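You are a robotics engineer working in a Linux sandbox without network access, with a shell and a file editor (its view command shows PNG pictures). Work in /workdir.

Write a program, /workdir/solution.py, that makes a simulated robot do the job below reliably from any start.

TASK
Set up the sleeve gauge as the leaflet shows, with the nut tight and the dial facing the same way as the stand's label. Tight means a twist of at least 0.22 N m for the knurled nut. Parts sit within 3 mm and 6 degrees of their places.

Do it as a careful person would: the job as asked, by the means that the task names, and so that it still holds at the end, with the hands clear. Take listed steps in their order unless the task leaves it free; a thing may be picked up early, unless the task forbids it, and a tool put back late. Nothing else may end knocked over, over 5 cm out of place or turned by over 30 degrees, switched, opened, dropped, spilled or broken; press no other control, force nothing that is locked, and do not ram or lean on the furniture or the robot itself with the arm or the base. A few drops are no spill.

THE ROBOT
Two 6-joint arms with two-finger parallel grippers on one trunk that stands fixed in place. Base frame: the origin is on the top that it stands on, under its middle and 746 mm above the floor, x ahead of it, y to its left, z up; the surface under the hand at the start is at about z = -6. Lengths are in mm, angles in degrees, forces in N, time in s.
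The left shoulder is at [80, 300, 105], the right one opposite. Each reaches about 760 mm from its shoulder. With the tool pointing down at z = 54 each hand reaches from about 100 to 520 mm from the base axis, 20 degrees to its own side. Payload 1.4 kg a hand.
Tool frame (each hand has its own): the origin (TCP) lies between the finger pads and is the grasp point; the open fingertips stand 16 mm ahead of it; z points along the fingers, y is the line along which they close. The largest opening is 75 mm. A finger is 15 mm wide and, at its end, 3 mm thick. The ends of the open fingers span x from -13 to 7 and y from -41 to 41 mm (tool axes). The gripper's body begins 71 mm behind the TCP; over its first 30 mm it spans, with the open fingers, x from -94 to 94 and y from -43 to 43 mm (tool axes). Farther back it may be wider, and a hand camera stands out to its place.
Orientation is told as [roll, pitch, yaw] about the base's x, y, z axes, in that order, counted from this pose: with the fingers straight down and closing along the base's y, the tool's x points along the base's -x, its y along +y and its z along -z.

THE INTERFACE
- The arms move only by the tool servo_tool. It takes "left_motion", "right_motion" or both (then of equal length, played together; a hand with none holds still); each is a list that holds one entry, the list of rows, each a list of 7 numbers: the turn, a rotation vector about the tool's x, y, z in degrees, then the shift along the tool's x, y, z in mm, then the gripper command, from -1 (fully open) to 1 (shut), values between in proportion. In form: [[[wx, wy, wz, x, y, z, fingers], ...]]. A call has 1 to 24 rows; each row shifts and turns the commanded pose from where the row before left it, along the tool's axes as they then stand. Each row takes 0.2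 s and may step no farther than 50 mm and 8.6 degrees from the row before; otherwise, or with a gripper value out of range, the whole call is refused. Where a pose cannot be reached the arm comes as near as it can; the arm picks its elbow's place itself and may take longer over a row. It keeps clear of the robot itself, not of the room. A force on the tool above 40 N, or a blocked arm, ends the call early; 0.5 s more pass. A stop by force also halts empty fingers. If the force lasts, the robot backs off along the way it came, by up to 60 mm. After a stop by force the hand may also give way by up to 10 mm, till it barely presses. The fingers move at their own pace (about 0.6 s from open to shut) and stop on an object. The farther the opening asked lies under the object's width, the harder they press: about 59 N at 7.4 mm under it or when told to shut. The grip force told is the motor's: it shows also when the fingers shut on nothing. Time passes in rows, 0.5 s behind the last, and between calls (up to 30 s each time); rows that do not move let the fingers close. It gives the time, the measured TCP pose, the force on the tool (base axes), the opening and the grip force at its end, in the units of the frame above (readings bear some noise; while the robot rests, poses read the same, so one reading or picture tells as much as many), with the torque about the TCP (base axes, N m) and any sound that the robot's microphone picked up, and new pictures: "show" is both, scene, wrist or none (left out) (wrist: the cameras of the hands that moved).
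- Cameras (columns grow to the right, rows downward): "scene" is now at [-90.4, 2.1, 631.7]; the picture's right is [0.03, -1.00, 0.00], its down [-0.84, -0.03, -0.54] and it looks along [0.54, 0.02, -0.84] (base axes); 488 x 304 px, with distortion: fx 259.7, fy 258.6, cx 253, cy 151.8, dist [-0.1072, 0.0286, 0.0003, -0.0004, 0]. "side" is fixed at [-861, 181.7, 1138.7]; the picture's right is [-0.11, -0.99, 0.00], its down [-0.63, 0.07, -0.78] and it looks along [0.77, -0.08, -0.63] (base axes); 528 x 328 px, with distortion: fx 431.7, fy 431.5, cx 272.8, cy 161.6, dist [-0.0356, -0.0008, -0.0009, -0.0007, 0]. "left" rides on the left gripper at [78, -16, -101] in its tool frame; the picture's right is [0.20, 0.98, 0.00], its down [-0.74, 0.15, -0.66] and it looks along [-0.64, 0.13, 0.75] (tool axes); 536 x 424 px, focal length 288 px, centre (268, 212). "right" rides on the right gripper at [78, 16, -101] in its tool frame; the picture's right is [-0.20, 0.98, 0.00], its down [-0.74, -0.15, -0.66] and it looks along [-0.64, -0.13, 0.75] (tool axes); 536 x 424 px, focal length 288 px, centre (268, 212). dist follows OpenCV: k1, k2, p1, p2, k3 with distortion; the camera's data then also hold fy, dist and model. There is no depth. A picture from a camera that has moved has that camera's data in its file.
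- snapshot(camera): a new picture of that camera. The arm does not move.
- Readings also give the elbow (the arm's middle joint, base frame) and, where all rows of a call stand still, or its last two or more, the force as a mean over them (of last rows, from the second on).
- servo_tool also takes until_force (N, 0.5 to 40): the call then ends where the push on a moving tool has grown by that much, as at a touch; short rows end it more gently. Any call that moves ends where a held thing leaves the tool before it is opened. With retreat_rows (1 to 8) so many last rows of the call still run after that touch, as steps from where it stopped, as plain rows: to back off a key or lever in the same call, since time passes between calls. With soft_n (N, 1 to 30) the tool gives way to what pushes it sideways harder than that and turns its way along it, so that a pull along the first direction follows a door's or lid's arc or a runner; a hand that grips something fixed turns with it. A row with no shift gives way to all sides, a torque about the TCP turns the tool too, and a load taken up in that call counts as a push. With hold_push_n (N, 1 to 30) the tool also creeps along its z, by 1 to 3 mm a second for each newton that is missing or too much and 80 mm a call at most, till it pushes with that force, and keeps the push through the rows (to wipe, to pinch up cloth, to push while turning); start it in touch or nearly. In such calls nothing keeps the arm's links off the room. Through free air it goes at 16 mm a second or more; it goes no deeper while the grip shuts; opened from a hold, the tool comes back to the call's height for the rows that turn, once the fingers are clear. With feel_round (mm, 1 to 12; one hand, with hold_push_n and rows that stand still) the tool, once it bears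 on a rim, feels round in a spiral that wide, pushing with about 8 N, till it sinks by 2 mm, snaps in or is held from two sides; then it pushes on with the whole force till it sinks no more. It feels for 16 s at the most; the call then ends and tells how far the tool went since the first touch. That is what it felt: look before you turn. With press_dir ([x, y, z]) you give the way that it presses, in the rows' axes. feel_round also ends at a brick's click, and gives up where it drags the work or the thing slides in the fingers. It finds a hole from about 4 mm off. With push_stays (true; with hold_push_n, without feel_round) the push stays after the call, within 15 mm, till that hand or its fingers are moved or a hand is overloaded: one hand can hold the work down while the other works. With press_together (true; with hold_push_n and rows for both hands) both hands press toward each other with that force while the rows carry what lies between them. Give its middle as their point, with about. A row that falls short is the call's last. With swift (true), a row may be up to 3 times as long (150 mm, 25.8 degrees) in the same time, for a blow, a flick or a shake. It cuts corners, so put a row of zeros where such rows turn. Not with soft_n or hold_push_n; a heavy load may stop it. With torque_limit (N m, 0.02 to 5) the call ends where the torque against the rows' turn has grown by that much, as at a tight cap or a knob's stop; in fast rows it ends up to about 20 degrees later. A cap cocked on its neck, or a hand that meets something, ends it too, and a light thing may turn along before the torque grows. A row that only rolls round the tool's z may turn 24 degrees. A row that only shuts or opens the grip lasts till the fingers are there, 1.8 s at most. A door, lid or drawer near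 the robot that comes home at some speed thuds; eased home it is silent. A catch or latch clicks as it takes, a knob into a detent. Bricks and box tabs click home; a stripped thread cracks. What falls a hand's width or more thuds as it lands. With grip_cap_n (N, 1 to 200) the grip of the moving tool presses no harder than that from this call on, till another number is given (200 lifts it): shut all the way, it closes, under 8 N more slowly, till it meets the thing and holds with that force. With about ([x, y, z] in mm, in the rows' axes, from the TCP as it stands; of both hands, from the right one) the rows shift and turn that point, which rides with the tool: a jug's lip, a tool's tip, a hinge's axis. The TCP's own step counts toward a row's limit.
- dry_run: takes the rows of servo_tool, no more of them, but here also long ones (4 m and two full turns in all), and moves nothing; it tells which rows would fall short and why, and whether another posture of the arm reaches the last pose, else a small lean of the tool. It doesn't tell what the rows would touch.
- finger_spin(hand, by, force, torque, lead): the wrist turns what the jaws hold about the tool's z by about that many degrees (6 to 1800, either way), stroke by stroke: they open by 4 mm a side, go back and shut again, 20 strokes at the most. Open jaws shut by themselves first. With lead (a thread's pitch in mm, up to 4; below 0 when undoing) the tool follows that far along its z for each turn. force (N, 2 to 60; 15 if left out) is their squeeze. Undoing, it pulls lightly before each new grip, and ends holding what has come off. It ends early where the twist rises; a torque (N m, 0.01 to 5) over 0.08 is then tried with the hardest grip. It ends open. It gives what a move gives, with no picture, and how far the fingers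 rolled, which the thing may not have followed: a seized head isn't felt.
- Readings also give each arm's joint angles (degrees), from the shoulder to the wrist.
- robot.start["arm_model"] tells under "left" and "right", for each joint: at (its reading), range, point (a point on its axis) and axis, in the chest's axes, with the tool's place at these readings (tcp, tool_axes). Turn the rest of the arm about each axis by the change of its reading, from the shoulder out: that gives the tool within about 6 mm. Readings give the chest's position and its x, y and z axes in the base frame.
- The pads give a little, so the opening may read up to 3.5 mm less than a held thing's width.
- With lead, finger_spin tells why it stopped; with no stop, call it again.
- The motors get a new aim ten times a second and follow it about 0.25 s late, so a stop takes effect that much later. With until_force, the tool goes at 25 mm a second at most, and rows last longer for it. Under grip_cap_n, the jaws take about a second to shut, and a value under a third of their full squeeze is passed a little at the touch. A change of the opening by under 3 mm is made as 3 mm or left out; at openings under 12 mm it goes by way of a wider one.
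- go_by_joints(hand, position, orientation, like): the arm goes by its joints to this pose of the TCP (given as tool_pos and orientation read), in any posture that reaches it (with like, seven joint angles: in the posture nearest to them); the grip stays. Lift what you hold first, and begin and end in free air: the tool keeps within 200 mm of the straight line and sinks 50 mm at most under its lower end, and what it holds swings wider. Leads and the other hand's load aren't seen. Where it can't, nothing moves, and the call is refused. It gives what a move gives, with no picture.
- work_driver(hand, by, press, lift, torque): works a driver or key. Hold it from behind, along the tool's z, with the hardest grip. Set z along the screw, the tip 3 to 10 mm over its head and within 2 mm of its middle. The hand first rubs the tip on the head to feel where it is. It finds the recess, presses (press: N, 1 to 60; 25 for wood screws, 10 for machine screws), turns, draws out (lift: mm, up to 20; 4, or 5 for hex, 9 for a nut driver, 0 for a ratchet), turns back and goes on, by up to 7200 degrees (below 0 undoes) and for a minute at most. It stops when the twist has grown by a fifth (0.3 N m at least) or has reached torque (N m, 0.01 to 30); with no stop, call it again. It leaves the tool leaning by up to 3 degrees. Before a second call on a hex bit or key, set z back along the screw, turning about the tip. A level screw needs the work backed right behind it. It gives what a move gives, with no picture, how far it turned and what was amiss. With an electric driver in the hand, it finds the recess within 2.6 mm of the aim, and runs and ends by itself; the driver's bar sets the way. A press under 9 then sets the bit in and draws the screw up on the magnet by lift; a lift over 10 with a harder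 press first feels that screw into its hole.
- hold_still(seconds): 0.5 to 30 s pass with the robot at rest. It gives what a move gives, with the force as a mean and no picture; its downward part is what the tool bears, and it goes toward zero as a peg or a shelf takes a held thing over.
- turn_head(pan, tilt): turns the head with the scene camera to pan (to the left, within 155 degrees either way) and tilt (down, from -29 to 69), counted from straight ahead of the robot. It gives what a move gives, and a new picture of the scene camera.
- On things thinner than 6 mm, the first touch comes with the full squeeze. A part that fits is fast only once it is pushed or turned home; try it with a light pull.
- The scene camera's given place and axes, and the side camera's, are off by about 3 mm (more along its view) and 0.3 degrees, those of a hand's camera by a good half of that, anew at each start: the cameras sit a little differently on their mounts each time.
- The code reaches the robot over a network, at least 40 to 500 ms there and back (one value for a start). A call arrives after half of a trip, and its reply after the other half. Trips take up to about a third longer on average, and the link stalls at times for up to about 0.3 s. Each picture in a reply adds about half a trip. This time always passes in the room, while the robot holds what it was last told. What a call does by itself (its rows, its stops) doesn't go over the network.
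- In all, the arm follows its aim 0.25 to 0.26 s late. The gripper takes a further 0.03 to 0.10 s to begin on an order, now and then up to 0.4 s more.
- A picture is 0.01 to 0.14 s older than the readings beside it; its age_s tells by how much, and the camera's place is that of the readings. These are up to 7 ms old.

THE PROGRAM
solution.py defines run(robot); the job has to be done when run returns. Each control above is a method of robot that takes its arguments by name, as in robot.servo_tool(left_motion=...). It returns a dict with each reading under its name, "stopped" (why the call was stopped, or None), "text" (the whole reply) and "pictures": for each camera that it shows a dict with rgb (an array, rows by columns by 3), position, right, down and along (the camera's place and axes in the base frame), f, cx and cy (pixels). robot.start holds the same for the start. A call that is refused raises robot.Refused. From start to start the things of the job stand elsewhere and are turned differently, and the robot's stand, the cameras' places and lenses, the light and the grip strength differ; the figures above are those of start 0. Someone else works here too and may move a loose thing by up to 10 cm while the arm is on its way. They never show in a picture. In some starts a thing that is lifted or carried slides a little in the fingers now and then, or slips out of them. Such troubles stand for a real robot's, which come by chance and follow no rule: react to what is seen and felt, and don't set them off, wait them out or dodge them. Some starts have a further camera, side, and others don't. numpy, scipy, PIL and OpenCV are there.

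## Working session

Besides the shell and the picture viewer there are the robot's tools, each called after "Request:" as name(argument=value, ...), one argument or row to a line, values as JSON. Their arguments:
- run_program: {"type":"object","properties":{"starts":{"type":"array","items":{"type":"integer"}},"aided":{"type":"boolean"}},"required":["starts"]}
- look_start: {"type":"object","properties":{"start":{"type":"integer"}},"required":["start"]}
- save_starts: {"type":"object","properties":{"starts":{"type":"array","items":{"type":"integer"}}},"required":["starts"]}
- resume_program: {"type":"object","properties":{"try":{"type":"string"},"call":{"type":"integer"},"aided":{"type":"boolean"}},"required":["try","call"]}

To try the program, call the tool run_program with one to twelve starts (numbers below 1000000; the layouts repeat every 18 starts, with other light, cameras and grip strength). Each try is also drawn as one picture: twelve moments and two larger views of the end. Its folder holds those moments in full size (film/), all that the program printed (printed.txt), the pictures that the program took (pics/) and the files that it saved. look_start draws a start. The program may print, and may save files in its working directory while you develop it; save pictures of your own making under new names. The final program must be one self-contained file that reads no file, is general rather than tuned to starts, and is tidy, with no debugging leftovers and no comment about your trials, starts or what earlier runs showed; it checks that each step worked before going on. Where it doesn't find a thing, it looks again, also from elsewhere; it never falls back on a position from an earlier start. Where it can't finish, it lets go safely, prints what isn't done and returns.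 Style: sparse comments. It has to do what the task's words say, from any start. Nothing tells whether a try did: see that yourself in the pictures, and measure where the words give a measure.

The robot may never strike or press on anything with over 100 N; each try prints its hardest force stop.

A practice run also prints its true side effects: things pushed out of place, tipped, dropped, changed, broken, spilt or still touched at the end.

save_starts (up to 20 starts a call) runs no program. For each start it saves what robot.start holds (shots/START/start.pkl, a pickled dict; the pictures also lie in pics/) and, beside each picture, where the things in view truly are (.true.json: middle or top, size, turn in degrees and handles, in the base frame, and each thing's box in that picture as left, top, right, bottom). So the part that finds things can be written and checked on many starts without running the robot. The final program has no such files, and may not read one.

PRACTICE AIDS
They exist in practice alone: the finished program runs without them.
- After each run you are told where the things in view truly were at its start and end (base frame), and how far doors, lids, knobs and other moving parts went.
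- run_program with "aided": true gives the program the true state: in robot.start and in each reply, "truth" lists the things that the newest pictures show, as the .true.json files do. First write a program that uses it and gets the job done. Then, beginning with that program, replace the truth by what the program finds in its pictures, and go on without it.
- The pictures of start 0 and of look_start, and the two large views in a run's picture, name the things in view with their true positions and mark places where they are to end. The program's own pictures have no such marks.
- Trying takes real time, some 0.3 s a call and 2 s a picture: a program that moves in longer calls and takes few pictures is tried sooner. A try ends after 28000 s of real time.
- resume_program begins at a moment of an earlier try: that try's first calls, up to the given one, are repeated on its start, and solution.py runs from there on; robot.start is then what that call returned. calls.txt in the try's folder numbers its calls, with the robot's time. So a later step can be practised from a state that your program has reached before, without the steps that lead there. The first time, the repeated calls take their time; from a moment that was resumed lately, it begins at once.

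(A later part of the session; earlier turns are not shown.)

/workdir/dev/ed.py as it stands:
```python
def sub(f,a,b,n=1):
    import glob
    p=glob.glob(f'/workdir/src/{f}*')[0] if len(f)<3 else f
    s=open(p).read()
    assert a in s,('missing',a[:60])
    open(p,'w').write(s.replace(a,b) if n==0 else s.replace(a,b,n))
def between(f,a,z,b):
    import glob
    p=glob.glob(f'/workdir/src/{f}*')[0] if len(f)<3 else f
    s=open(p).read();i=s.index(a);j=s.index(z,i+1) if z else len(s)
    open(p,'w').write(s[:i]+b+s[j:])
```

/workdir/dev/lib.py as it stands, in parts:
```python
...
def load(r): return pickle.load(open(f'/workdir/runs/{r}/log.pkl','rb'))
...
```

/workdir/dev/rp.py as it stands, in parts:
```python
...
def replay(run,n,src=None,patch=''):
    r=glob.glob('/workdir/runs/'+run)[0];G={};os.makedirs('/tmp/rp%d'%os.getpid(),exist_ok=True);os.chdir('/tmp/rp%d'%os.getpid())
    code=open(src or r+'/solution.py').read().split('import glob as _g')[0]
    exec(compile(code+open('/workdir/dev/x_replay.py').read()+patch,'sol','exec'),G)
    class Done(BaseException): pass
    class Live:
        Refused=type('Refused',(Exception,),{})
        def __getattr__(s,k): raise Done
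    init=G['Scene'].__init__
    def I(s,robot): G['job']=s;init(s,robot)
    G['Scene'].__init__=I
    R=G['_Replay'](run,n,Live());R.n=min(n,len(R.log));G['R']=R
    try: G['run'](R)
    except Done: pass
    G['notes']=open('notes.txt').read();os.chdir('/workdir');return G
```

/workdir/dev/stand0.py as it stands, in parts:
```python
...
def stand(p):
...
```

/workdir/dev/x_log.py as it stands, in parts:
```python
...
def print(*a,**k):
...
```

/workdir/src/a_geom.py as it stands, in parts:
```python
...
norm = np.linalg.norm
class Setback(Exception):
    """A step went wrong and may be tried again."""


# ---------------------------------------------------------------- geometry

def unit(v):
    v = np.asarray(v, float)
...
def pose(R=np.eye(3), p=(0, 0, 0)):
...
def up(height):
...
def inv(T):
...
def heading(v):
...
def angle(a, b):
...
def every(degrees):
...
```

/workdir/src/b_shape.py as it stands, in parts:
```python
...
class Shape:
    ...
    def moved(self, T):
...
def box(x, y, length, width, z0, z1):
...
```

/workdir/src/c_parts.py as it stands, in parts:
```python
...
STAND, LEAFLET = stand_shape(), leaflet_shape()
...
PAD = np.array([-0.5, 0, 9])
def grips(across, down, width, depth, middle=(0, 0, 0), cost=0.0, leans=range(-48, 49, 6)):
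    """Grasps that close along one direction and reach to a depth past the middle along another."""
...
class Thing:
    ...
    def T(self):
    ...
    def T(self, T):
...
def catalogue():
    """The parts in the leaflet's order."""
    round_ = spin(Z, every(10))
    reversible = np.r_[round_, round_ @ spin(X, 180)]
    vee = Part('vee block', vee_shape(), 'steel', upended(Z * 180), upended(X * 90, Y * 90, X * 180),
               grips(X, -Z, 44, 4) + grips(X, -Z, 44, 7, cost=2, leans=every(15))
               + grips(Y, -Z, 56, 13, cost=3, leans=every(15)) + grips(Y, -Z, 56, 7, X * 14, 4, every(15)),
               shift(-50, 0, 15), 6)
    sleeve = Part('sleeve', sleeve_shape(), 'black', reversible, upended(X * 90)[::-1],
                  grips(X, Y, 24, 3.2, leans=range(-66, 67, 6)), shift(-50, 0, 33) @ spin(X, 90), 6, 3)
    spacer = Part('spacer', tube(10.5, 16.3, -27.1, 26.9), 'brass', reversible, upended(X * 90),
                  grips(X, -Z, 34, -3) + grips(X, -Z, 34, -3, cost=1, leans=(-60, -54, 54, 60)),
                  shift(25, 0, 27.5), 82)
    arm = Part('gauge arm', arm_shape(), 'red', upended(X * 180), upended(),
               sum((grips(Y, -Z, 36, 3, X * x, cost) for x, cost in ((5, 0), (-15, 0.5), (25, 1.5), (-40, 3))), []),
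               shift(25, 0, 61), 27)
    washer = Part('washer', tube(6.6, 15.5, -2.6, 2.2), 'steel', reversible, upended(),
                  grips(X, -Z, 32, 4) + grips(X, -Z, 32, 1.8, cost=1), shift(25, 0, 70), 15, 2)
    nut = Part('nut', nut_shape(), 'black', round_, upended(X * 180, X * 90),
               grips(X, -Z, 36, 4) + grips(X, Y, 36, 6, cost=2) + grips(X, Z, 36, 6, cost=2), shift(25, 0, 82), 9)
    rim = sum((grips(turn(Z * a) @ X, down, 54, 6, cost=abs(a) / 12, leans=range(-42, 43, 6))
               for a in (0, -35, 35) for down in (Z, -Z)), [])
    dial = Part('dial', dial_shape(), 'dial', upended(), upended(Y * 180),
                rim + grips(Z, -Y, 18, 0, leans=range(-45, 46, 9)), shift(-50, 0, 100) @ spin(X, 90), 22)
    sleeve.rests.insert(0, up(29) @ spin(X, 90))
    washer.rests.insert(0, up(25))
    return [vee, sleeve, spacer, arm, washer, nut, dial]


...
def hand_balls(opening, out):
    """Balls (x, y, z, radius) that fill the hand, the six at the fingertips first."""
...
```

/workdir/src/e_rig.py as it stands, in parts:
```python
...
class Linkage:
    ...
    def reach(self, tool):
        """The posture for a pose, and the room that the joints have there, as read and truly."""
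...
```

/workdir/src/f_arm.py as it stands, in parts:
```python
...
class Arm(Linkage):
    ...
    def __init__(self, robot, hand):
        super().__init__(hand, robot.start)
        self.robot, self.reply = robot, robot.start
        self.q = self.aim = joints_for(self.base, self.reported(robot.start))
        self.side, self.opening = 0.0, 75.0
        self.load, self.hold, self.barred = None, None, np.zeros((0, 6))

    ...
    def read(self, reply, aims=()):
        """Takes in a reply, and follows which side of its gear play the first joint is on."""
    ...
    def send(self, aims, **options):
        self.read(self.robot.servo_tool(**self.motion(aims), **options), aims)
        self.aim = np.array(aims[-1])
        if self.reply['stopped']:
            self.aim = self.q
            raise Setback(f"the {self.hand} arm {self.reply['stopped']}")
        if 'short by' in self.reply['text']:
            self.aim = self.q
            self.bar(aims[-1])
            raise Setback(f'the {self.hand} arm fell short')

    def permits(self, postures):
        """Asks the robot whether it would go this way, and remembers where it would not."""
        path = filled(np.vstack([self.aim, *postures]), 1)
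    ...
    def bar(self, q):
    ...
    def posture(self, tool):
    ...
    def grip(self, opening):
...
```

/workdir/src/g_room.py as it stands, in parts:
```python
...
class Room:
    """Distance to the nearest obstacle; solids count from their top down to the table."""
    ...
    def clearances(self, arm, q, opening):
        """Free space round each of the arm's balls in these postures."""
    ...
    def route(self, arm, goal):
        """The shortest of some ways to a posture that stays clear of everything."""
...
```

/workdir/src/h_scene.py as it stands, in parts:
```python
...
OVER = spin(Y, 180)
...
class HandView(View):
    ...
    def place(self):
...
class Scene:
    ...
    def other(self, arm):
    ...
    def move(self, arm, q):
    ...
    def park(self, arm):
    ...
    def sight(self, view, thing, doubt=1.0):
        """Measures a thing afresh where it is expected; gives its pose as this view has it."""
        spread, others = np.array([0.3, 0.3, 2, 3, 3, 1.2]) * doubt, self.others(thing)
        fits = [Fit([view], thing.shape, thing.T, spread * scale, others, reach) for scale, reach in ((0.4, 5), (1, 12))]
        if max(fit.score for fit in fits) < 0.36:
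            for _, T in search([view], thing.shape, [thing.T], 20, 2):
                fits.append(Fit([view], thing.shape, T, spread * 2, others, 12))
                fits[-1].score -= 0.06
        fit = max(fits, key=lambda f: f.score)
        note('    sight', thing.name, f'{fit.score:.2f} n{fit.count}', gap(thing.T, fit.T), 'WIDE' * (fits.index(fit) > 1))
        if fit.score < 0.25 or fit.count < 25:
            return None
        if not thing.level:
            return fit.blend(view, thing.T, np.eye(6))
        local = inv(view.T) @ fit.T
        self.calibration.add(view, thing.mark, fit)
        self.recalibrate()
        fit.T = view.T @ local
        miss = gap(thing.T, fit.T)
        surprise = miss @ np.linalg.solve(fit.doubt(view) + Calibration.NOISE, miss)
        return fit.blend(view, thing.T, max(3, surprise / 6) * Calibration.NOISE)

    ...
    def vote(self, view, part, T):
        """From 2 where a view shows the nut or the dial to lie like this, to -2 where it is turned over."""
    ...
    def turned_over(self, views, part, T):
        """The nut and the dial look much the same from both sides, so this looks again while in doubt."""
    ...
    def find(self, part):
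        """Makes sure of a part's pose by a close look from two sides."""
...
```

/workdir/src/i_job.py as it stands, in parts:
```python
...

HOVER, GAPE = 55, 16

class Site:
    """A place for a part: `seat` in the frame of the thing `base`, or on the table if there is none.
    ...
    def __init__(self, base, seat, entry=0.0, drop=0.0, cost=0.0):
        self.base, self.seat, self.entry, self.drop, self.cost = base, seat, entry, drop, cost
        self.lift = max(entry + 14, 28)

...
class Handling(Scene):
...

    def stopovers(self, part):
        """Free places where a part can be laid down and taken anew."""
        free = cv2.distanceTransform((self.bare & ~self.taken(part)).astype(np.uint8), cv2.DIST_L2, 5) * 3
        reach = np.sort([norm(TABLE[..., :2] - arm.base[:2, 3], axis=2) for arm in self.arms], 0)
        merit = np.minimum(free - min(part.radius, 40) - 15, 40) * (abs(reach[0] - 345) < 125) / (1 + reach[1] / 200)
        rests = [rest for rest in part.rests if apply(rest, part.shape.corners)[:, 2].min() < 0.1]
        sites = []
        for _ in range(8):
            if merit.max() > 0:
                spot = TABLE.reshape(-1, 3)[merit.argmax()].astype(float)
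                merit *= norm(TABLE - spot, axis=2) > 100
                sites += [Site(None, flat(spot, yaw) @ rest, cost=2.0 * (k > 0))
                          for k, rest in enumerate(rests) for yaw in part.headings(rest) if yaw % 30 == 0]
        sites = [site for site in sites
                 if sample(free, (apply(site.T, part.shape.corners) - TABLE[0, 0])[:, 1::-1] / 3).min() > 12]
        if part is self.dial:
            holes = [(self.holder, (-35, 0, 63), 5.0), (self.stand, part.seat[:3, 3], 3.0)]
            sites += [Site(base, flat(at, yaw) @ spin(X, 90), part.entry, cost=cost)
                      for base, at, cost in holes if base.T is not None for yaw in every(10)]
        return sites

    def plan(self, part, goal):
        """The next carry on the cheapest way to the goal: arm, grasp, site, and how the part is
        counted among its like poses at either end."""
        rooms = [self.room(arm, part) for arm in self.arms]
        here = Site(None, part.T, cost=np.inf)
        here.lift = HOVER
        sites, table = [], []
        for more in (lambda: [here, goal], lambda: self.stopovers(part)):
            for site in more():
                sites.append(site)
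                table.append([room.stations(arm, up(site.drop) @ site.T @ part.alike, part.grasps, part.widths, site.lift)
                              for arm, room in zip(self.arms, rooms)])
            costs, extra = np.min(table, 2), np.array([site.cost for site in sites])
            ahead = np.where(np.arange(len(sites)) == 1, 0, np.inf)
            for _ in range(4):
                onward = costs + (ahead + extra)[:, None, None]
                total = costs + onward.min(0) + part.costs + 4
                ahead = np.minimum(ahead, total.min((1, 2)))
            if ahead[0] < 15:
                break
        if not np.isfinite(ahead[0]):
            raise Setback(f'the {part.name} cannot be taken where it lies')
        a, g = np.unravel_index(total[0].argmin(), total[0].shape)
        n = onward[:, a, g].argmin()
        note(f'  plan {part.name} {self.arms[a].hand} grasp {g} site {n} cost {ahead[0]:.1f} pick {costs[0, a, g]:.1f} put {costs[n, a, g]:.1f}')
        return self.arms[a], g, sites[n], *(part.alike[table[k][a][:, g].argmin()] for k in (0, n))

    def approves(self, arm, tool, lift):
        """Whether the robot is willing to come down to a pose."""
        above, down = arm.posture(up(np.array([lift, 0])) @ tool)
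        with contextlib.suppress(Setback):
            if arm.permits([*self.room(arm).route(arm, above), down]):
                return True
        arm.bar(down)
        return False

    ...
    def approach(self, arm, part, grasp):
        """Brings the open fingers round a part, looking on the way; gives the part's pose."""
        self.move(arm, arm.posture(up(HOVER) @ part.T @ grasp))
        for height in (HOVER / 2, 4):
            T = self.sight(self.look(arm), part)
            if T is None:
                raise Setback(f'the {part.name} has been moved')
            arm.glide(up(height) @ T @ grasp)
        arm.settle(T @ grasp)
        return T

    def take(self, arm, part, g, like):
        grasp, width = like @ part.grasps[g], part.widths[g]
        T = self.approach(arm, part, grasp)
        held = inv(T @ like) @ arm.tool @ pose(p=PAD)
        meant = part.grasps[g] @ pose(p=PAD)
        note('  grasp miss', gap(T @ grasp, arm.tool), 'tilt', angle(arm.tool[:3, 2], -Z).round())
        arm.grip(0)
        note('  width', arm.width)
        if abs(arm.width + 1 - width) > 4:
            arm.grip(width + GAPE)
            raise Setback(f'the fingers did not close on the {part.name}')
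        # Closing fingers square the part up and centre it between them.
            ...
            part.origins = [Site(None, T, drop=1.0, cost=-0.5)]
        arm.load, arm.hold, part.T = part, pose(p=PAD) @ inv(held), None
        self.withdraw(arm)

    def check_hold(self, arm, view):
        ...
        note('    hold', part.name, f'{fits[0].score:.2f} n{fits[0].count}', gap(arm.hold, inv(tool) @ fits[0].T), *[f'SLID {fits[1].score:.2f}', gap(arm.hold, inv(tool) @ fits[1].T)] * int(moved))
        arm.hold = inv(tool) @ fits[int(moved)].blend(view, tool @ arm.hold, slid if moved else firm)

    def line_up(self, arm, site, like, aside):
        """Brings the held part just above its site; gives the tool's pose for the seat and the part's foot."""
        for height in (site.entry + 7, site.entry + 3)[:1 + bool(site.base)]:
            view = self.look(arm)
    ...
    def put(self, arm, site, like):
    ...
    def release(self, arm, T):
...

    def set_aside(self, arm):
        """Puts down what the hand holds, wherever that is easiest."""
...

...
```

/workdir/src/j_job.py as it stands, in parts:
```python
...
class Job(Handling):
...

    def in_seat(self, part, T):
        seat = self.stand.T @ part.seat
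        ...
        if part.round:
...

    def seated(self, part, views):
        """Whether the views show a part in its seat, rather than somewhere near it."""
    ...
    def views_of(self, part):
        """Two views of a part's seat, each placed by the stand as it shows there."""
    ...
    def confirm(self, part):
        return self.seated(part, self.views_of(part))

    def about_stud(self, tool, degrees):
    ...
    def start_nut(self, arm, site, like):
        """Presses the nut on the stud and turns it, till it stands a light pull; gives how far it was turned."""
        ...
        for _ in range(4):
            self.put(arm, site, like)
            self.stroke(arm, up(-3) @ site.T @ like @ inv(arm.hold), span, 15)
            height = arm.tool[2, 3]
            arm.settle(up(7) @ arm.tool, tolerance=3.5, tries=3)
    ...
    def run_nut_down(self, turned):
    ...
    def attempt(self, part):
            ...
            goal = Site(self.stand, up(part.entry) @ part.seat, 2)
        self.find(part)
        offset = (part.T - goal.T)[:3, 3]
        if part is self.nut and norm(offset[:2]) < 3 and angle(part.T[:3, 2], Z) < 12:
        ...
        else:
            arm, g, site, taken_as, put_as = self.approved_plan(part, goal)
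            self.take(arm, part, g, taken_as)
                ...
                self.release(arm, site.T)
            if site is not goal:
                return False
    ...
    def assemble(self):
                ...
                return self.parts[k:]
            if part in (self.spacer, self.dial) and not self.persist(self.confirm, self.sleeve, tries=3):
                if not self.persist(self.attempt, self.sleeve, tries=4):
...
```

```bash
cd /workdir && cat > /tmp/e.py <<'EOF'
import sys;sys.path.insert(0,'dev')
from ed import *
sub('f',"self.load, self.hold, self.barred = None, None, np.zeros((0, 6))","self.load, self.hold, self.girth, self.barred = None, None, 0.0, np.zeros((0, 6))")
sub('f','''        self.aim = np.array(aims[-1])
''','''        self.aim, load = np.array(aims[-1]), self.load
        if load and self.width < self.girth - 6:
            load.T, load.level, self.load = self.tool @ self.hold, False, None
''')
sub('f','''            raise Setback(f'the {self.hand} arm fell short')
''','''            raise Setback(f'the {self.hand} arm fell short')
        if self.load is not load:
            raise Setback(f'the {load.name} has slipped out of the fingers')
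''')
sub('i',"arm.load, arm.hold, part.T = part, pose(p=PAD) @ inv(held), None","arm.load, arm.hold, arm.girth, part.T = part, pose(p=PAD) @ inv(held), arm.width, None")
sub('i','''                arm.grip(0)
                if arm.width < 4:
                    arm.load.T, arm.load.level, arm.load = arm.tool @ arm.hold, False, None
''','''                with contextlib.suppress(Setback):
                    arm.grip(0)
''')
sub('i','''tool @ arm.hold, slid if moved else firm)
''','''tool @ arm.hold, slid if moved else firm)
        if part in (self.nut, self.dial) and self.vote(view, part, tool @ arm.hold) < -1.5:
            arm.hold = arm.hold @ OVER
            raise Setback(f'the {part.name} is held the wrong way round')
''')
sub('j','''        return self.seated(part, self.views_of(part))
''','''        views = self.views_of(part)
        if self.seated(part, views) and part is self.dial and self.turned_over(views, part, part.T):
            part.T = part.T @ OVER
        return part.level and self.in_seat(part, part.T)
''')
sub('j','''        self.find(part)
        offset''','''        elif part.T is not None and not part.level and norm((part.T - goal.T)[:2, 3]) < 40 and self.confirm(part):
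            return True
        self.find(part)
        offset''')
sub('j',"if part in (self.spacer, self.dial) and not","if part is self.spacer and not")
EOF
python /tmp/e.py; dev/n 023_start12 | tail -12; cat > /tmp/t.py <<'EOF'
import sys;sys.path.insert(0,'/workdir/dev')
from rp import *
G=replay('023_start12',75);globals().update({k:v for k,v in G.items() if k not in('print',)})
part=job.vee;print(part.T.round(1))
for t in job.things: print(t.name,None if t.T is None else (t.T[:3,3].round(),heading(t.T[:3,0]).round()))
import pickle
for arm in job.arms:
    room=job.room(arm,part)
    tools=(part.T@part.alike)[:,None]@part.grasps
    q,r=arm.reach(up(np.array([0,55]))[:,None,None]@tools);r=r.min(0)
    ok=(r>0)&(tools[...,2,2]<-.25)
    print(arm.hand,ok.sum())
    for i,g in list(zip(*np.nonzero(ok)))[:400]:
        if i: continue
        f=room.clearances(arm,q[0,i,g][None],part.widths[g]+12)[0]
        if g%3==0: print(' ',g,q[0,i,g].round(),'room',r[i,g].round(),'tips',f[:6].min().round(),'rest',f[6:].min().round(),f[6:].argmin()+6)
EOF
OMP_NUM_THREADS=1 python /tmp/t.py
```

```text
[72/20] == vee block
[80/22] SETBACK the vee block cannot be taken where it lies
[88/24] SETBACK the vee block cannot be taken where it lies
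[96/26] SETBACK the vee block cannot be taken where it lies
[104/28] SETBACK the vee block cannot be taken where it lies
[112/30] SETBACK the vee block cannot be taken where it lies
[120/32] SETBACK the vee block cannot be taken where it lies
[128/34] SETBACK the vee block cannot be taken where it lies
[136/36] SETBACK the vee block cannot be taken where it lies
[144/38] SETBACK the vee block cannot be taken where it lies
[152/40] SETBACK the vee block cannot be taken where it lies
[156/40] cpu 80
[[ -1.   -0.   -0.  149.1]
 [  0.   -1.   -0.  257. ]
 [  0.   -0.    1.   15. ]
 [  0.    0.    0.    1. ]]
stand (array([327.,  56.,  22.]), np.float64(-81.0))
leaflet (array([705.,  54.,   0.]), np.float64(-85.0))
dial holder (array([ 454., -205.,   -0.]), np.float64(-65.0))
sleeve rest (array([402., 245.,   0.]), np.float64(78.0))
vee block (array([149., 257.,  15.]), np.float64(178.0))
sleeve (array([401., 244.,  29.]), np.float64(78.0))
spacer (array([236., 202.,  27.]), np.float64(10.0))
gauge arm (array([ 218., -148.,    6.]), np.float64(16.0))
washer None
nut (array([506., -58.,   9.]), np.float64(-6.0))
dial (array([ 608., -257.,    9.]), np.float64(-100.0))
left 118
  6 [-23. -38.  61. -18.  10. 106.] room 3.0 tips -2.0 rest -49.0 20
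  9 [ 10. -41.  65. -22.  -7.  73.] room 7.0 tips -2.0 rest -46.0 19
  12 [ 35. -25.  66. -25. -20.  45.] room 7.0 tips -2.0 rest -40.0 40
  15 [ 48.  -1.  63. -27. -26.  27.] room 8.0 tips -0.0 rest -33.0 18
  18 [-66.  14.  46. -21.  15. -25.] room 5.0 tips -0.0 rest -14.0 31
  21 [-61.  -6.  53. -26.  11. -34.] room 9.0 tips -0.0 rest -18.0 49
  24 [-50. -25.  59. -28.   3. -47.] room 12.0 tips 0.0 rest -27.0 34
  27 [-30. -41.  62. -26. -12. -67.] room 12.0 tips 0.0 rest -42.0 34
  30 [   3.  -41.   63.  -19.  -31. -101.] room 5.0 tips 0.0 rest -46.0 34
  36 [ 40. -17.  66. -27. -22.  38.] room 8.0 tips -2.0 rest -37.0 40
  39 [ 55.  43.  53. -24. -32.   5.] room 9.0 tips 0.0 rest -54.0 46
  57 [-28. -36.  61. -18.  12. 112.] room 3.0 tips -2.0 rest -49.0 20
  60 [   3.  -41.   64.  -20.  -31. -101.] room 5.0 tips 0.0 rest -45.0 34
  78 [-69.  34.  40. -15.  18. -18.] room 1.0 tips -0.0 rest -28.0 21
  81 [-57. -15.  56. -28.   7. -40.] room 12.0 tips 0.0 rest -21.0 49
  87 [-157.   45.   68.  -40.   23.  -13.] room 14.0 tips 3.0 rest -60.0 44
  108 [-47. -64.  71. -28.  20.  36.] room 14.0 tips 3.0 rest -48.0 40
  129 [-15.  -7.  52. -30.  -4.   7.] room 13.0 tips 2.0 rest -26.0 49
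  135 [-160.   42.   65.  -34.   20.  -12.] room 13.0 tips 4.0 rest -54.0 44
  156 [-58. -65.  69. -21.  23.  47.] room 11.0 tips 6.0 rest -59.0 40
  177 [-16. -11.  54. -27.  -5.   8.] room 11.0 tips 0.0 rest -29.0 49
right 16
  0 [ 79.  37.  -1. -84.   7.  13.] room 71.0 tips 0.0 rest -17.0 21
  3 [ 80.  53. -38. -45.   5.  14.] room 28.0 tips -0.0 rest -26.0 46
  54 [  78.   34.   14. -108.    9.   12.] room 70.0 tips 0.0 rest -21.0 49
```

```bash
cd /workdir && cat > /tmp/t.py <<'EOF'
import sys;sys.path.insert(0,'/workdir/dev')
from rp import *
G=replay('023_start12',75);globals().update({k:v for k,v in G.items() if k not in('print',)})
part=job.vee
solids = STAND.moved(job.stand.T).solids
for m in (16,8,0):
  G['GUARD']=m
  guarded = [box(*arm.base[:2, 3], 72, 192, 0, 56).solids[0] for arm in job.arms]
  job.fixed=Room(solids,within=Room(job.feet.solids+guarded,margin=m))
  for arm in job.arms:
    room=job.room(arm,part)
    tools=(part.T@part.alike)[:,None]@part.grasps
    q,r=arm.reach(up(np.array([0,55]))[:,None,None]@tools);r=r.min(0)
    ok=(r>0)&(tools[...,2,2]<-.25);L=[]
    for i,g in list(zip(*np.nonzero(ok))):
        f=room.clearances(arm,q[0,i,g][None],part.widths[g]+12)[0]
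        L.append((f[6:].min().round(),int(i),int(g),q[0,i,g].round(),'room',r[i,g].round(),'tips',f[:6].min().round(),f[6:].argmin()+6,angle(tools[i,g,:3,2],-Z).round()))
    print(m,arm.hand)
    for l in sorted(L,key=lambda l:-l[0])[:4]: print('  ',*l)
print(len(hand_balls(0,0)))
EOF
OMP_NUM_THREADS=1 python /tmp/t.py; ls runs/023_start12/film runs/023_start12/pics | head -24; python - <<'EOF'
import cv2,glob,numpy as np
f=sorted(glob.glob('/workdir/runs/023_start12/pics/*.png'))
print(f[20:28])
a=[cv2.resize(cv2.imread(x),(536,424)) for x in (f[24],f[25])]
cv2.imwrite('/workdir/v/a.png',np.hstack(a))
EOF
```

```text
16 left
   -14.0 0 18 [-66.  14.  46. -21.  15. -25.] room 5.0 tips -0.0 31 42.0
   -14.0 1 15 [-66.  14.  46. -21.  15. -25.] room 5.0 tips -0.0 31 42.0
   -14.0 1 132 [-12.  12.  41. -22.  -6.   4.] room 7.0 tips 8.0 33 30.0
   -15.0 0 19 [-65.   8.  49. -23.  14. -28.] room 7.0 tips -0.0 35 36.0
16 right
   -17.0 0 0 [ 79.  37.  -1. -84.   7.  13.] room 71.0 tips 0.0 21 48.0
   -17.0 1 33 [ 79.  37.  -1. -84.   7.  13.] room 71.0 tips 0.0 21 48.0
   -19.0 0 55 [ 79.  39.  -6. -78.   7.  13.] room 66.0 tips -0.0 46 45.0
   -19.0 1 61 [ 79.  39.  -6. -78.   7.  13.] room 66.0 tips -0.0 46 45.0
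8 left
   -10.0 0 17 [-68.  21.  44. -19.  17. -23.] room 4.0 tips 8.0 31 48.0
   -10.0 0 18 [-66.  14.  46. -21.  15. -25.] room 5.0 tips 8.0 32 42.0
   -10.0 0 19 [-65.   8.  49. -23.  14. -28.] room 7.0 tips 8.0 49 36.0
   -10.0 0 20 [-63.   1.  51. -25.  13. -31.] room 8.0 tips 8.0 49 30.0
8 right
   -11.0 0 0 [ 79.  37.  -1. -84.   7.  13.] room 71.0 tips 8.0 21 48.0
   -11.0 1 33 [ 79.  37.  -1. -84.   7.  13.] room 71.0 tips 8.0 21 48.0
   -14.0 0 55 [ 79.  39.  -6. -78.   7.  13.] room 66.0 tips 8.0 21 45.0
   -14.0 1 61 [ 79.  39.  -6. -78.   7.  13.] room 66.0 tips 8.0 21 45.0
0 left
   -5.0 0 23 [-55. -19.  57. -28.   6. -42.] room 11.0 tips 11.0 34 12.0
   -5.0 1 10 [-55. -19.  57. -28.   6. -42.] room 11.0 tips 11.0 34 12.0
   -6.0 0 81 [-57. -15.  56. -28.   7. -40.] room 12.0 tips 8.0 49 15.0
   -6.0 1 35 [-57. -15.  56. -28.   7. -40.] room 12.0 tips 8.0 49 15.0
0 right
   -2.0 0 0 [ 79.  37.  -1. -84.   7.  13.] room 71.0 tips 12.0 21 48.0
   -2.0 1 33 [ 79.  37.  -1. -84.   7.  13.] room 71.0 tips 12.0 21 48.0
   -6.0 0 55 [ 79.  39.  -6. -78.   7.  13.] room 66.0 tips 9.0 21 45.0
   -6.0 1 61 [ 79.  39.  -6. -78.   7.  13.] room 66.0 tips 9.0 21 45.0
52
runs/023_start12/film:
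00_0s.png
01_18s.png
02_34s.png
03_49s.png
04_69s.png
05_98s.png
06_118s.png
07_145s.png
08_180s.png
09_208s.png
10_249s.png
11_283s.png

runs/023_start12/pics:
000_left.json
000_left.png
000_right.json
000_right.png
000_scene.json
000_scene.png
000_side.json
000_side.png
008_left.json
['/workdir/runs/023_start12/pics/075_right.png', '/workdir/runs/023_start12/pics/082_left.png', '/workdir/runs/023_start12/pics/085_left.png', '/workdir/runs/023_start12/pics/090_left.png', '/workdir/runs/023_start12/pics/096_right.png', '/workdir/runs/023_start12/pics/100_right.png', '/workdir/runs/023_start12/pics/106_right.png', '/workdir/runs/023_start12/pics/109_right.png']
```

View /workdir/v/a.png

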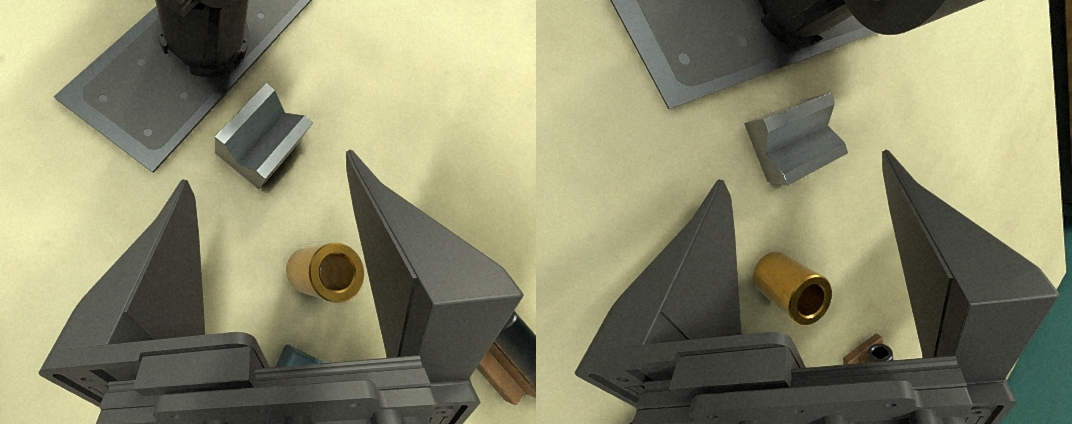

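```bash
cd /workdir && sed -i 's/room=job.room(arm,part)/room=job.room(arm,part,job.spacer)/; s/for m in (16,8,0)/for m in (16,8)/' /tmp/t.py && OMP_NUM_THREADS=1 python /tmp/t.py; python - <<'EOF'
import json,glob
for s in range(18):
    f=glob.glob(f'/workdir/shots/{s}/pics/*.true.json')
    th={}
    for x in f:
        d=json.load(open(x));d=d if isinstance(d,list) else d.get('things',d)
        for t in d: th[t['name']]=t.get('middle') or t.get('top')
    print(s,[(n,[round(v) for v in p[:2]]) for n,p in th.items() if p and min(((p[0]-60)**2+(abs(p[1])-300)**2)**.5,((p[0]+40)**2+p[1]**2)**.5)<190])
EOF
```

```text
16 left
   6.0 1 132 [-12.  12.  41. -22.  -6.   4.] room 7.0 tips 8.0 49 30.0
   -1.0 0 175 [-12.  22.  40. -17.  -8.   2.] room 2.0 tips 0.0 37 45.0
   -1.0 1 133 [-11.  27.  33. -14.  -7.   1.] room 0.0 tips 9.0 37 45.0
   -2.0 0 128 [-13.  10.  45. -24.  -6.   4.] room 8.0 tips 2.0 49 30.0
16 right
   -17.0 0 0 [ 79.  37.  -1. -84.   7.  13.] room 71.0 tips 0.0 21 48.0
   -17.0 1 33 [ 79.  37.  -1. -84.   7.  13.] room 71.0 tips 0.0 21 48.0
   -19.0 0 55 [ 79.  39.  -6. -78.   7.  13.] room 66.0 tips -0.0 46 45.0
   -19.0 1 61 [ 79.  39.  -6. -78.   7.  13.] room 66.0 tips -0.0 46 45.0
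8 left
   6.0 1 132 [-12.  12.  41. -22.  -6.   4.] room 7.0 tips 8.0 49 30.0
   -1.0 0 175 [-12.  22.  40. -17.  -8.   2.] room 2.0 tips 8.0 37 45.0
   -1.0 1 133 [-11.  27.  33. -14.  -7.   1.] room 0.0 tips 9.0 37 45.0
   -2.0 0 128 [-13.  10.  45. -24.  -6.   4.] room 8.0 tips 2.0 49 30.0
8 right
   -11.0 0 0 [ 79.  37.  -1. -84.   7.  13.] room 71.0 tips 8.0 21 48.0
   -11.0 1 33 [ 79.  37.  -1. -84.   7.  13.] room 71.0 tips 8.0 21 48.0
   -14.0 0 55 [ 79.  39.  -6. -78.   7.  13.] room 66.0 tips 8.0 21 45.0
   -14.0 1 61 [ 79.  39.  -6. -78.   7.  13.] room 66.0 tips 8.0 21 45.0
52
0 []
1 []
2 []
3 []
4 []
5 []
6 []
7 []
8 []
9 []
10 []
11 []
12 []
13 []
14 []
15 []
16 []
17 []
```

```bash
cd /workdir && cat > /tmp/e.py <<'EOF'
import sys;sys.path.insert(0,'dev')
from ed import *
sub('i',"HOVER, GAPE = 55, 16","GAPE = 16")
sub('i',"self.lift = max(entry + 14, 28)","self.lift = max(entry + 14, 32)")
sub('i','''    def plan(self, part, goal):
        """The next carry on the cheapest way to the goal: arm, grasp, site, and how the part is
        counted among its like poses at either end."""
        rooms = [self.room(arm, part) for arm in self.arms]
        here = Site(None, part.T, cost=np.inf)
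        here.lift = HOVER
        sites, table = [], []
        for more in (lambda: [here, goal], lambda: self.stopovers(part)):
''','''    def plan(self, part, goals):
        """The next carry on the cheapest way to a goal: arm, grasp, site, and how the part is
        counted among its like poses at either end."""
        rooms = [self.room(arm, part) for arm in self.arms]
        sites, table = [], []
        for more in (lambda: [Site(None, part.T, cost=np.inf), *goals], lambda: self.stopovers(part)):
''')
sub('i',"ahead = np.where(np.arange(len(sites)) == 1, 0, np.inf)","ahead = np.where([site in goals for site in sites], 0, np.inf)")
sub('i','''            raise Setback(f'the {part.name} cannot be taken where it lies')
''','''            self.make_room(part)
''')
between('i',"    def approves(self","        for height in (HOVER / 2",'''    def make_room(self, part):
        pass

    @staticmethod
    def hover(arm, tool):
        return next((height for height in (55, 44) if arm.reach(up(height) @ tool)[1] > 3), 32)

    def approves(self, arm, tool, lift):
        """Whether the robot is willing to come down to a pose."""
        above, down = arm.posture(up(np.array([lift, 0])) @ tool)
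        with contextlib.suppress(Setback):
            if arm.permits([*self.room(arm).route(arm, above), down]):
                return True
        arm.bar(down)
        return False

    def fetch(self, part, goals):
        """Takes a part by a plan that the robot approves of; gives the arm, the site and the like pose."""
        for _ in range(12):
            if (plan := self.plan(part, goals)) is None:
                break
            arm, g, site, taken_as, put_as = plan
            self.park(self.other(arm))
            arm.grip(part.widths[g] + GAPE)
            start, end = part.T @ taken_as @ part.grasps[g], site.T @ put_as @ part.grasps[g]
            if self.approves(arm, start, self.hover(arm, start)) and self.approves(arm, end, site.lift):
                self.take(arm, part, g, taken_as)
                return arm, site, put_as
        raise OutOfReach(f'the {part.name} cannot be taken where it lies')

    def make_room(self, part):
        """Lays aside a loose part that is close to this one."""
        def distance(other):
            return norm((other.T - part.T)[:2, 3])
        loose = [p for p in self.parts if p is not part and p.T is not None and not self.in_seat(p, p.T)]
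        for neighbour in sorted(loose, key=distance):
            if distance(neighbour) < 150:
                with contextlib.suppress(OutOfReach):
                    self.find(neighbour)
                    sites = [site for site in self.stopovers(neighbour) if distance(site) > 180]
                    return self.place(*self.fetch(neighbour, sites))

    def approach(self, arm, part, grasp):
        """Brings the open fingers round a part, looking on the way; gives the part's pose."""
        hover = self.hover(arm, part.T @ grasp)
        self.move(arm, arm.posture(up(hover) @ part.T @ grasp))
''')
sub('i',"    def make_room(self, part):\n        pass\n\n","")
sub('i',"            self.make_room(part)\n","            return None\n")
sub('i',"(HOVER / 2, 4)","(hover / 2, 4)")
sub('i','''    def set_aside(self''','''    def place(self, arm, site, like):
        self.put(arm, site, like)
        self.release(arm, site.T)

    def set_aside(self''')
sub('i','''        self.put(arm, site, like)
        self.release(arm, site.T @ like)
''','''        self.place(arm, site, like)
''')
sub('a','''    """A step went wrong and may be tried again."""
''','''    """A step went wrong and may be tried again."""


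class OutOfReach(Setback):
    """No hand can get at a part."""
''')
s=open('src/j_job.py').read();i=s.index("    def in_seat");j=s.index("    def seated");blk=s[i:j]
sub('j',blk,'');sub('i',"    def stopovers",blk+"    def stopovers")
between('j',"            arm, g, site, taken_as, put_as = self.approved_plan","            if site is not goal",'''            try:
                arm, site, like = self.fetch(part, [goal])
            except OutOfReach:
                self.make_room(part)
                raise
            if part is self.nut and site is goal:
                self.run_nut_down(self.start_nut(arm, site, like))
            else:
                self.place(arm, site, like)
''')
sub('c','''grips(X, -Z, 44, 7, cost=2, leans=every(15))
               + grips(Y, -Z, 56, 13, cost=3, leans=every(15)) + grips(Y, -Z, 56, 7, X * 14, 4, every(15)),''','''grips(X, -Z, 44, 7, cost=2, leans=every(15))
               + grips(Y, -Z, 56, 13, cost=3, leans=every(5)) + grips(Y, -Z, 56, 7, X * 14, 4, every(7.5)),''')
EOF
python /tmp/e.py; grep -n "HOVER\|approved_plan" src/*; dev/b && python -c "import solution"; rm -f notes.txt
```

```text
(no output)
```

Request:
run_program(
  starts=[5,8,12,16,17,9],
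  aided=true,
)

```text
start 5: the program ran to its end; ended at 1337 s after 784 calls; force stops 0; side effects: none; picture: runs/024_start5/film.png
truly, at the start (base frame, mm): vee block middle [509.0, 55.0, 10.0], turned -145.0 degrees; test sleeve middle [286.0, 381.0, 23.0], turned -119.0 degrees; brass spacer middle [444.0, -33.0, 22.0], turned 93.0 degrees; gauge arm middle [286.0, -200.0, 1.0], turned -20.0 degrees; thick washer middle [506.0, -244.0, 20.0], turned -91.0 degrees; dial gauge middle [407.0, 186.0, 4.0], turned 155.0 degrees; knurled nut middle [386.0, -105.0, 4.0], turned 131.0 degrees; sleeve rest middle [286.0, 381.0, 6.0], turned -119.0 degrees; dial holder middle [506.0, -204.0, 10.0], turned -91.0 degrees; leaflet middle [671.0, -18.0, 127.0], turned -85.0 degrees
truly, at the end (base frame, mm): vee block middle [321.0, 97.0, 32.0], turned -87.0 degrees; test sleeve middle [321.0, 97.0, 49.0], turned -87.0 degrees; brass spacer middle [325.0, 22.0, 44.0], turned 108.0 degrees; gauge arm middle [324.0, 35.0, 78.0], turned -87.0 degrees; thick washer middle [325.0, 22.0, 86.0], turned -49.0 degrees; dial gauge middle [320.0, 97.0, 107.0], turned -87.0 degrees; knurled nut middle [325.0, 22.0, 98.0], turned -171.0 degrees; sleeve rest middle [286.0, 380.0, 6.0], turned -119.0 degrees; dial holder middle [505.0, -204.0, 10.0], turned -92.0 degrees
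The gauge is set up.

start 8: the program ran to its end; ended at 1261 s after 868 calls; force stops 0; side effects: none; picture: runs/024_start8/film.png
truly, at the start (base frame, mm): vee block middle [123.0, 172.0, 11.0], turned 137.0 degrees; test sleeve middle [197.0, 337.0, 25.0], turned -112.0 degrees; brass spacer middle [322.0, 205.0, 23.0], turned 82.0 degrees; gauge arm middle [188.0, -125.0, 2.0], turned -62.0 degrees; thick washer middle [475.0, -200.0, 21.0], turned -60.0 degrees; dial gauge middle [289.0, -193.0, 5.0], turned -123.0 degrees; knurled nut middle [167.0, 6.0, 5.0], turned 68.0 degrees; dial holder middle [455.0, -166.0, 11.0], turned -60.0 degrees; sleeve rest middle [197.0, 337.0, 7.0], turned -112.0 degrees; leaflet middle [600.0, 135.0, 128.0], turned -68.0 degrees
truly, at the end (base frame, mm): vee block middle [287.0, 102.0, 33.0], turned -77.0 degrees; test sleeve middle [288.0, 102.0, 50.0], turned -77.0 degrees; brass spacer middle [304.0, 28.0, 45.0], turned 65.0 degrees; gauge arm middle [301.0, 40.0, 79.0], turned -77.0 degrees; thick washer middle [304.0, 28.0, 88.0], turned 23.0 degrees; dial gauge middle [287.0, 101.0, 108.0], turned -77.0 degrees; knurled nut middle [304.0, 28.0, 100.0], turned 114.0 degrees; sleeve rest middle [197.0, 336.0, 7.0], turned -113.0 degrees; dial holder middle [454.0, -166.0, 11.0], turned -60.0 degrees; leaflet middle [600.0, 135.0, 128.0], turned -68.0 degrees
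The gauge is set up.

start 12: the program ran to its end; ended at 1219 s after 811 calls; force stops 0; side effects: none; picture: runs/024_start12/film.png
truly, at the start (base frame, mm): vee block middle [148.0, 257.0, 12.0], turned -2.0 degrees; test sleeve middle [401.0, 244.0, 25.0], turned -102.0 degrees; brass spacer middle [236.0, 201.0, 24.0], turned -52.0 degrees; gauge arm middle [206.0, -151.0, 3.0], turned 16.0 degrees; thick washer middle [471.0, -240.0, 22.0], turned -65.0 degrees; dial gauge middle [598.0, -253.0, 6.0], turned -99.0 degrees; knurled nut middle [505.0, -57.0, 6.0], turned -161.0 degrees; sleeve rest middle [401.0, 244.0, 8.0], turned -102.0 degrees; dial holder middle [454.0, -204.0, 12.0], turned -65.0 degrees; leaflet middle [702.0, 53.0, 129.0], turned -85.0 degrees
truly, at the end (base frame, mm): vee block middle [318.0, 106.0, 34.0], turned 100.0 degrees; test sleeve middle [318.0, 106.0, 51.0], turned -80.0 degrees; brass spacer middle [331.0, 32.0, 46.0], turned -102.0 degrees; gauge arm middle [329.0, 44.0, 80.0], turned -81.0 degrees; thick washer middle [332.0, 32.0, 89.0], turned 57.0 degrees; dial gauge middle [319.0, 106.0, 109.0], turned -81.0 degrees; knurled nut middle [331.0, 32.0, 101.0], turned -119.0 degrees; sleeve rest middle [401.0, 244.0, 8.0], turned -102.0 degrees; dial holder middle [454.0, -204.0, 12.0], turned -66.0 degrees
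The gauge is set up.

start 16: the program ran to its end; ended at 1316 s after 796 calls; force stops 0; side effects: none; picture: runs/024_start16/film.png
truly, at the start (base frame, mm): vee block middle [352.0, 193.0, 9.0], turned 161.0 degrees; test sleeve middle [532.0, 256.0, 23.0], turned -72.0 degrees; brass spacer middle [267.0, 165.0, 22.0], turned 102.0 degrees; gauge arm middle [295.0, -221.0, 0.0], turned -87.0 degrees; thick washer middle [424.0, -229.0, 19.0], turned -103.0 degrees; dial gauge middle [494.0, 95.0, 3.0], turned -121.0 degrees; knurled nut middle [189.0, 4.0, 3.0], turned 99.0 degrees; dial holder middle [433.0, -190.0, 9.0], turned -103.0 degrees; sleeve rest middle [532.0, 256.0, 5.0], turned -72.0 degrees; leaflet middle [647.0, -156.0, 127.0], turned -106.0 degrees
truly, at the end (base frame, mm): vee block middle [328.0, 56.0, 31.0], turned 75.0 degrees; test sleeve middle [328.0, 56.0, 49.0], turned -105.0 degrees; brass spacer middle [309.0, -16.0, 44.0], turned -100.0 degrees; gauge arm middle [312.0, -4.0, 77.0], turned -105.0 degrees; dial gauge middle [328.0, 57.0, 106.0], turned -105.0 degrees; knurled nut middle [309.0, -16.0, 98.0], turned 126.0 degrees; dial holder middle [433.0, -190.0, 9.0], turned -103.0 degrees; sleeve rest middle [532.0, 256.0, 5.0], turned -71.0 degrees
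The gauge is set up.

start 17: the program ran to its end; ended at 1470 s after 802 calls; force stops 0; side effects: none; picture: runs/024_start17/film.png
truly, at the start (base frame, mm): vee block middle [148.0, 54.0, 12.0], turned 90.0 degrees; test sleeve middle [437.0, 317.0, 26.0], turned -115.0 degrees; brass spacer middle [322.0, 170.0, 24.0], turned -165.0 degrees; gauge arm middle [486.0, 2.0, 3.0], turned 72.0 degrees; thick washer middle [382.0, -280.0, 22.0], turned -97.0 degrees; dial gauge middle [179.0, -138.0, 6.0], turned -165.0 degrees; knurled nut middle [531.0, -202.0, 6.0], turned -36.0 degrees; sleeve rest middle [437.0, 317.0, 8.0], turned -115.0 degrees; dial holder middle [387.0, -240.0, 12.0], turned -97.0 degrees; leaflet middle [669.0, 126.0, 130.0], turned -73.0 degrees
truly, at the end (base frame, mm): vee block middle [320.0, 47.0, 34.0], turned 104.0 degrees; test sleeve middle [319.0, 47.0, 52.0], turned -76.0 degrees; brass spacer middle [338.0, -26.0, 46.0], turned -170.0 degrees; gauge arm middle [336.0, -14.0, 80.0], turned -76.0 degrees; dial gauge middle [321.0, 47.0, 109.0], turned -74.0 degrees; knurled nut middle [338.0, -26.0, 101.0], turned 16.0 degrees; dial holder middle [387.0, -240.0, 12.0], turned -97.0 degrees; sleeve rest middle [437.0, 317.0, 8.0], turned -115.0 degrees
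The gauge is set up.

start 9: the program ran to its end; ended at 1217 s after 807 calls; force stops 0; side effects: none; picture: runs/024_start9/film.png
truly, at the start (base frame, mm): vee block middle [468.0, 293.0, 8.0], turned -178.0 degrees; test sleeve middle [310.0, 213.0, 22.0], turned -85.0 degrees; brass spacer middle [215.0, 87.0, 21.0], turned 109.0 degrees; gauge arm middle [250.0, -194.0, -1.0], turned -101.0 degrees; thick washer middle [402.0, -336.0, 18.0], turned -88.0 degrees; dial gauge middle [504.0, -88.0, 2.0], turned 94.0 degrees; knurled nut middle [475.0, 46.0, 2.0], turned 112.0 degrees; dial holder middle [400.0, -296.0, 8.0], turned -88.0 degrees; sleeve rest middle [310.0, 213.0, 4.0], turned -85.0 degrees; leaflet middle [704.0, 26.0, 126.0], turned -76.0 degrees
truly, at the end (base frame, mm): vee block middle [326.0, 35.0, 30.0], turned -78.0 degrees; test sleeve middle [327.0, 36.0, 48.0], turned -78.0 degrees; brass spacer middle [341.0, -38.0, 43.0], turned 107.0 degrees; gauge arm middle [339.0, -26.0, 76.0], turned -79.0 degrees; thick washer middle [341.0, -38.0, 85.0], turned -74.0 degrees; dial gauge middle [327.0, 36.0, 106.0], turned -77.0 degrees; knurled nut middle [341.0, -38.0, 97.0], turned 134.0 degrees; sleeve rest middle [310.0, 213.0, 4.0], turned -85.0 degrees; dial holder middle [400.0, -296.0, 8.0], turned -88.0 degrees
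The gauge is set up.
```

```bash
cd /workdir && python dev/j.py 024; for s in 5 8 9 12 16 17; do echo "-- $s"; dev/n 024_start$s | grep -E "SETBACK|votes|pull|BARRED|tight" | cut -c1-110; done
```

```text
5  |vee:L |sle:L |spa:L |gau:LLLRsL |was:R |nut:R(180,t6.0) |dia:LsLR [784/92] cpu77
8  |vee:RLsL!29!aL |sle:L |spa:L |gau:L |was:R |nut:L(155,t18.0) |dia:LsL [868/105] cpu116
9  |vee:L |sle:L |spa:R |gau:R |was:R |nut:L(160,t12.0) |dia:RsRsL [807/97] cpu80
12  |vee:Ls!27!L |sle:L~ |spa:L |gau:L |was:R |nut:R(155,t18.0) |dia:RsR [811/94] cpu79
16  |vee:L!24!aL |sle:L |spa:L!45!aL |gau:R |was:R |nut:R(180,t6.0) |dia:LsR [796/102] cpu112
17  |vee:L |sle:L |spa:L |gau:RsR |was:R |nut:R(150,t30.0) |dia:Rb [802/89] cpu66
-- 5
[258/48] BARRED [-70 46 -37 -35 26 48.] 23 : the arm would meet the other arm; short by 29.0 
[259/48] BARRED [-67 59 -60 -22 21 47.] 23 : the arm would meet the other arm; short by 27.0 
[260/48] BARRED [-72 41 -27 -45 31 47.] 23 : the arm would meet the other arm; short by 17.0 
[416/70] votes nut [0 1.9 1.]
[460/74] pull 105 1.1 [2.2 3.4 -3.9] [-0.2 -0.4 0.6]
[667/74] tight after 1829.2720886632376
[686/80] votes dial [2 2.]
[722/85] votes dial [2 2.]
[725/85] BARRED [-100 -7 52 -43 28 -79.] 21 : the arm would meet the robot's body; short by 6.
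[780/92] votes dial [1.3 0 2.]
-- 8
[82/22] BARRED [76 45 -40 -9 15 58.] 23 : the arm would meet the other arm; short by 7.0 m
[133/29] SETBACK the left arm stopped in row 6 (left hand): the held thing left the tool; the commanded pose i
[449/79] votes nut [0 2 2.]
[499/83] pull 110 0.4 [-2.4 3 -9.1] [-1.2 0.2 0.8]
[730/83] tight after 1839.055266208709
[749/89] votes dial [-1.3 -1.9]
[808/97] votes dial [0 0 2 2.]
[864/105] votes dial [0 0 2 2.]
-- 9
[361/65] votes nut [0 2 2.]
[403/69] pull 105 1.9 [3.8 -2.5 -3.2] [-0.1 0.3 1.1]
[629/69] tight after 1829.7841236445888
[647/75] votes dial [2 2.]
[700/84] votes dial [0.8 2.]
[744/89] votes dial [2 2.]
[803/97] votes dial [0 0 2 2.]
-- 12
[115/27] SETBACK the vee block cannot be taken where it lies
[403/72] votes nut [0 1.8 2.]
[448/76] pull 100 0.3 [0.9 2.6 -5.1] [-0.9 -0.2 0.9]
[698/76] tight after 1841.5508521520408
[719/82] votes dial [2 2.]
[756/87] votes dial [2 2.]
[807/94] votes dial [1.8 0 2.]
-- 16
[95/24] SETBACK the left arm stopped in row 5 (left hand): the held thing left the tool; the commanded pose is
[223/45] SETBACK the left arm stopped in row 6 (left hand): the held thing left the tool; the commanded pose i
[439/79] votes nut [0 2 2.]
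[482/83] pull 145 1.2 [2.7 4.3 -3.7] [0.8 -0.9 -0.4]
[681/83] tight after 1819.7764865539584
[698/89] votes dial [2 2.]
[738/94] votes dial [2 2.]
[792/102] votes dial [0 0 2 2.]
-- 17
[400/70] votes nut [0 1.4 2.]
[447/74] pull 95 1.1 [3.2 3.6 -5.3] [1.4 -1.2 -0.7]
[707/74] tight after 1826.142798953946
[724/80] votes dial [2 2.]
[798/89] votes dial [1.7 0 2.]
```

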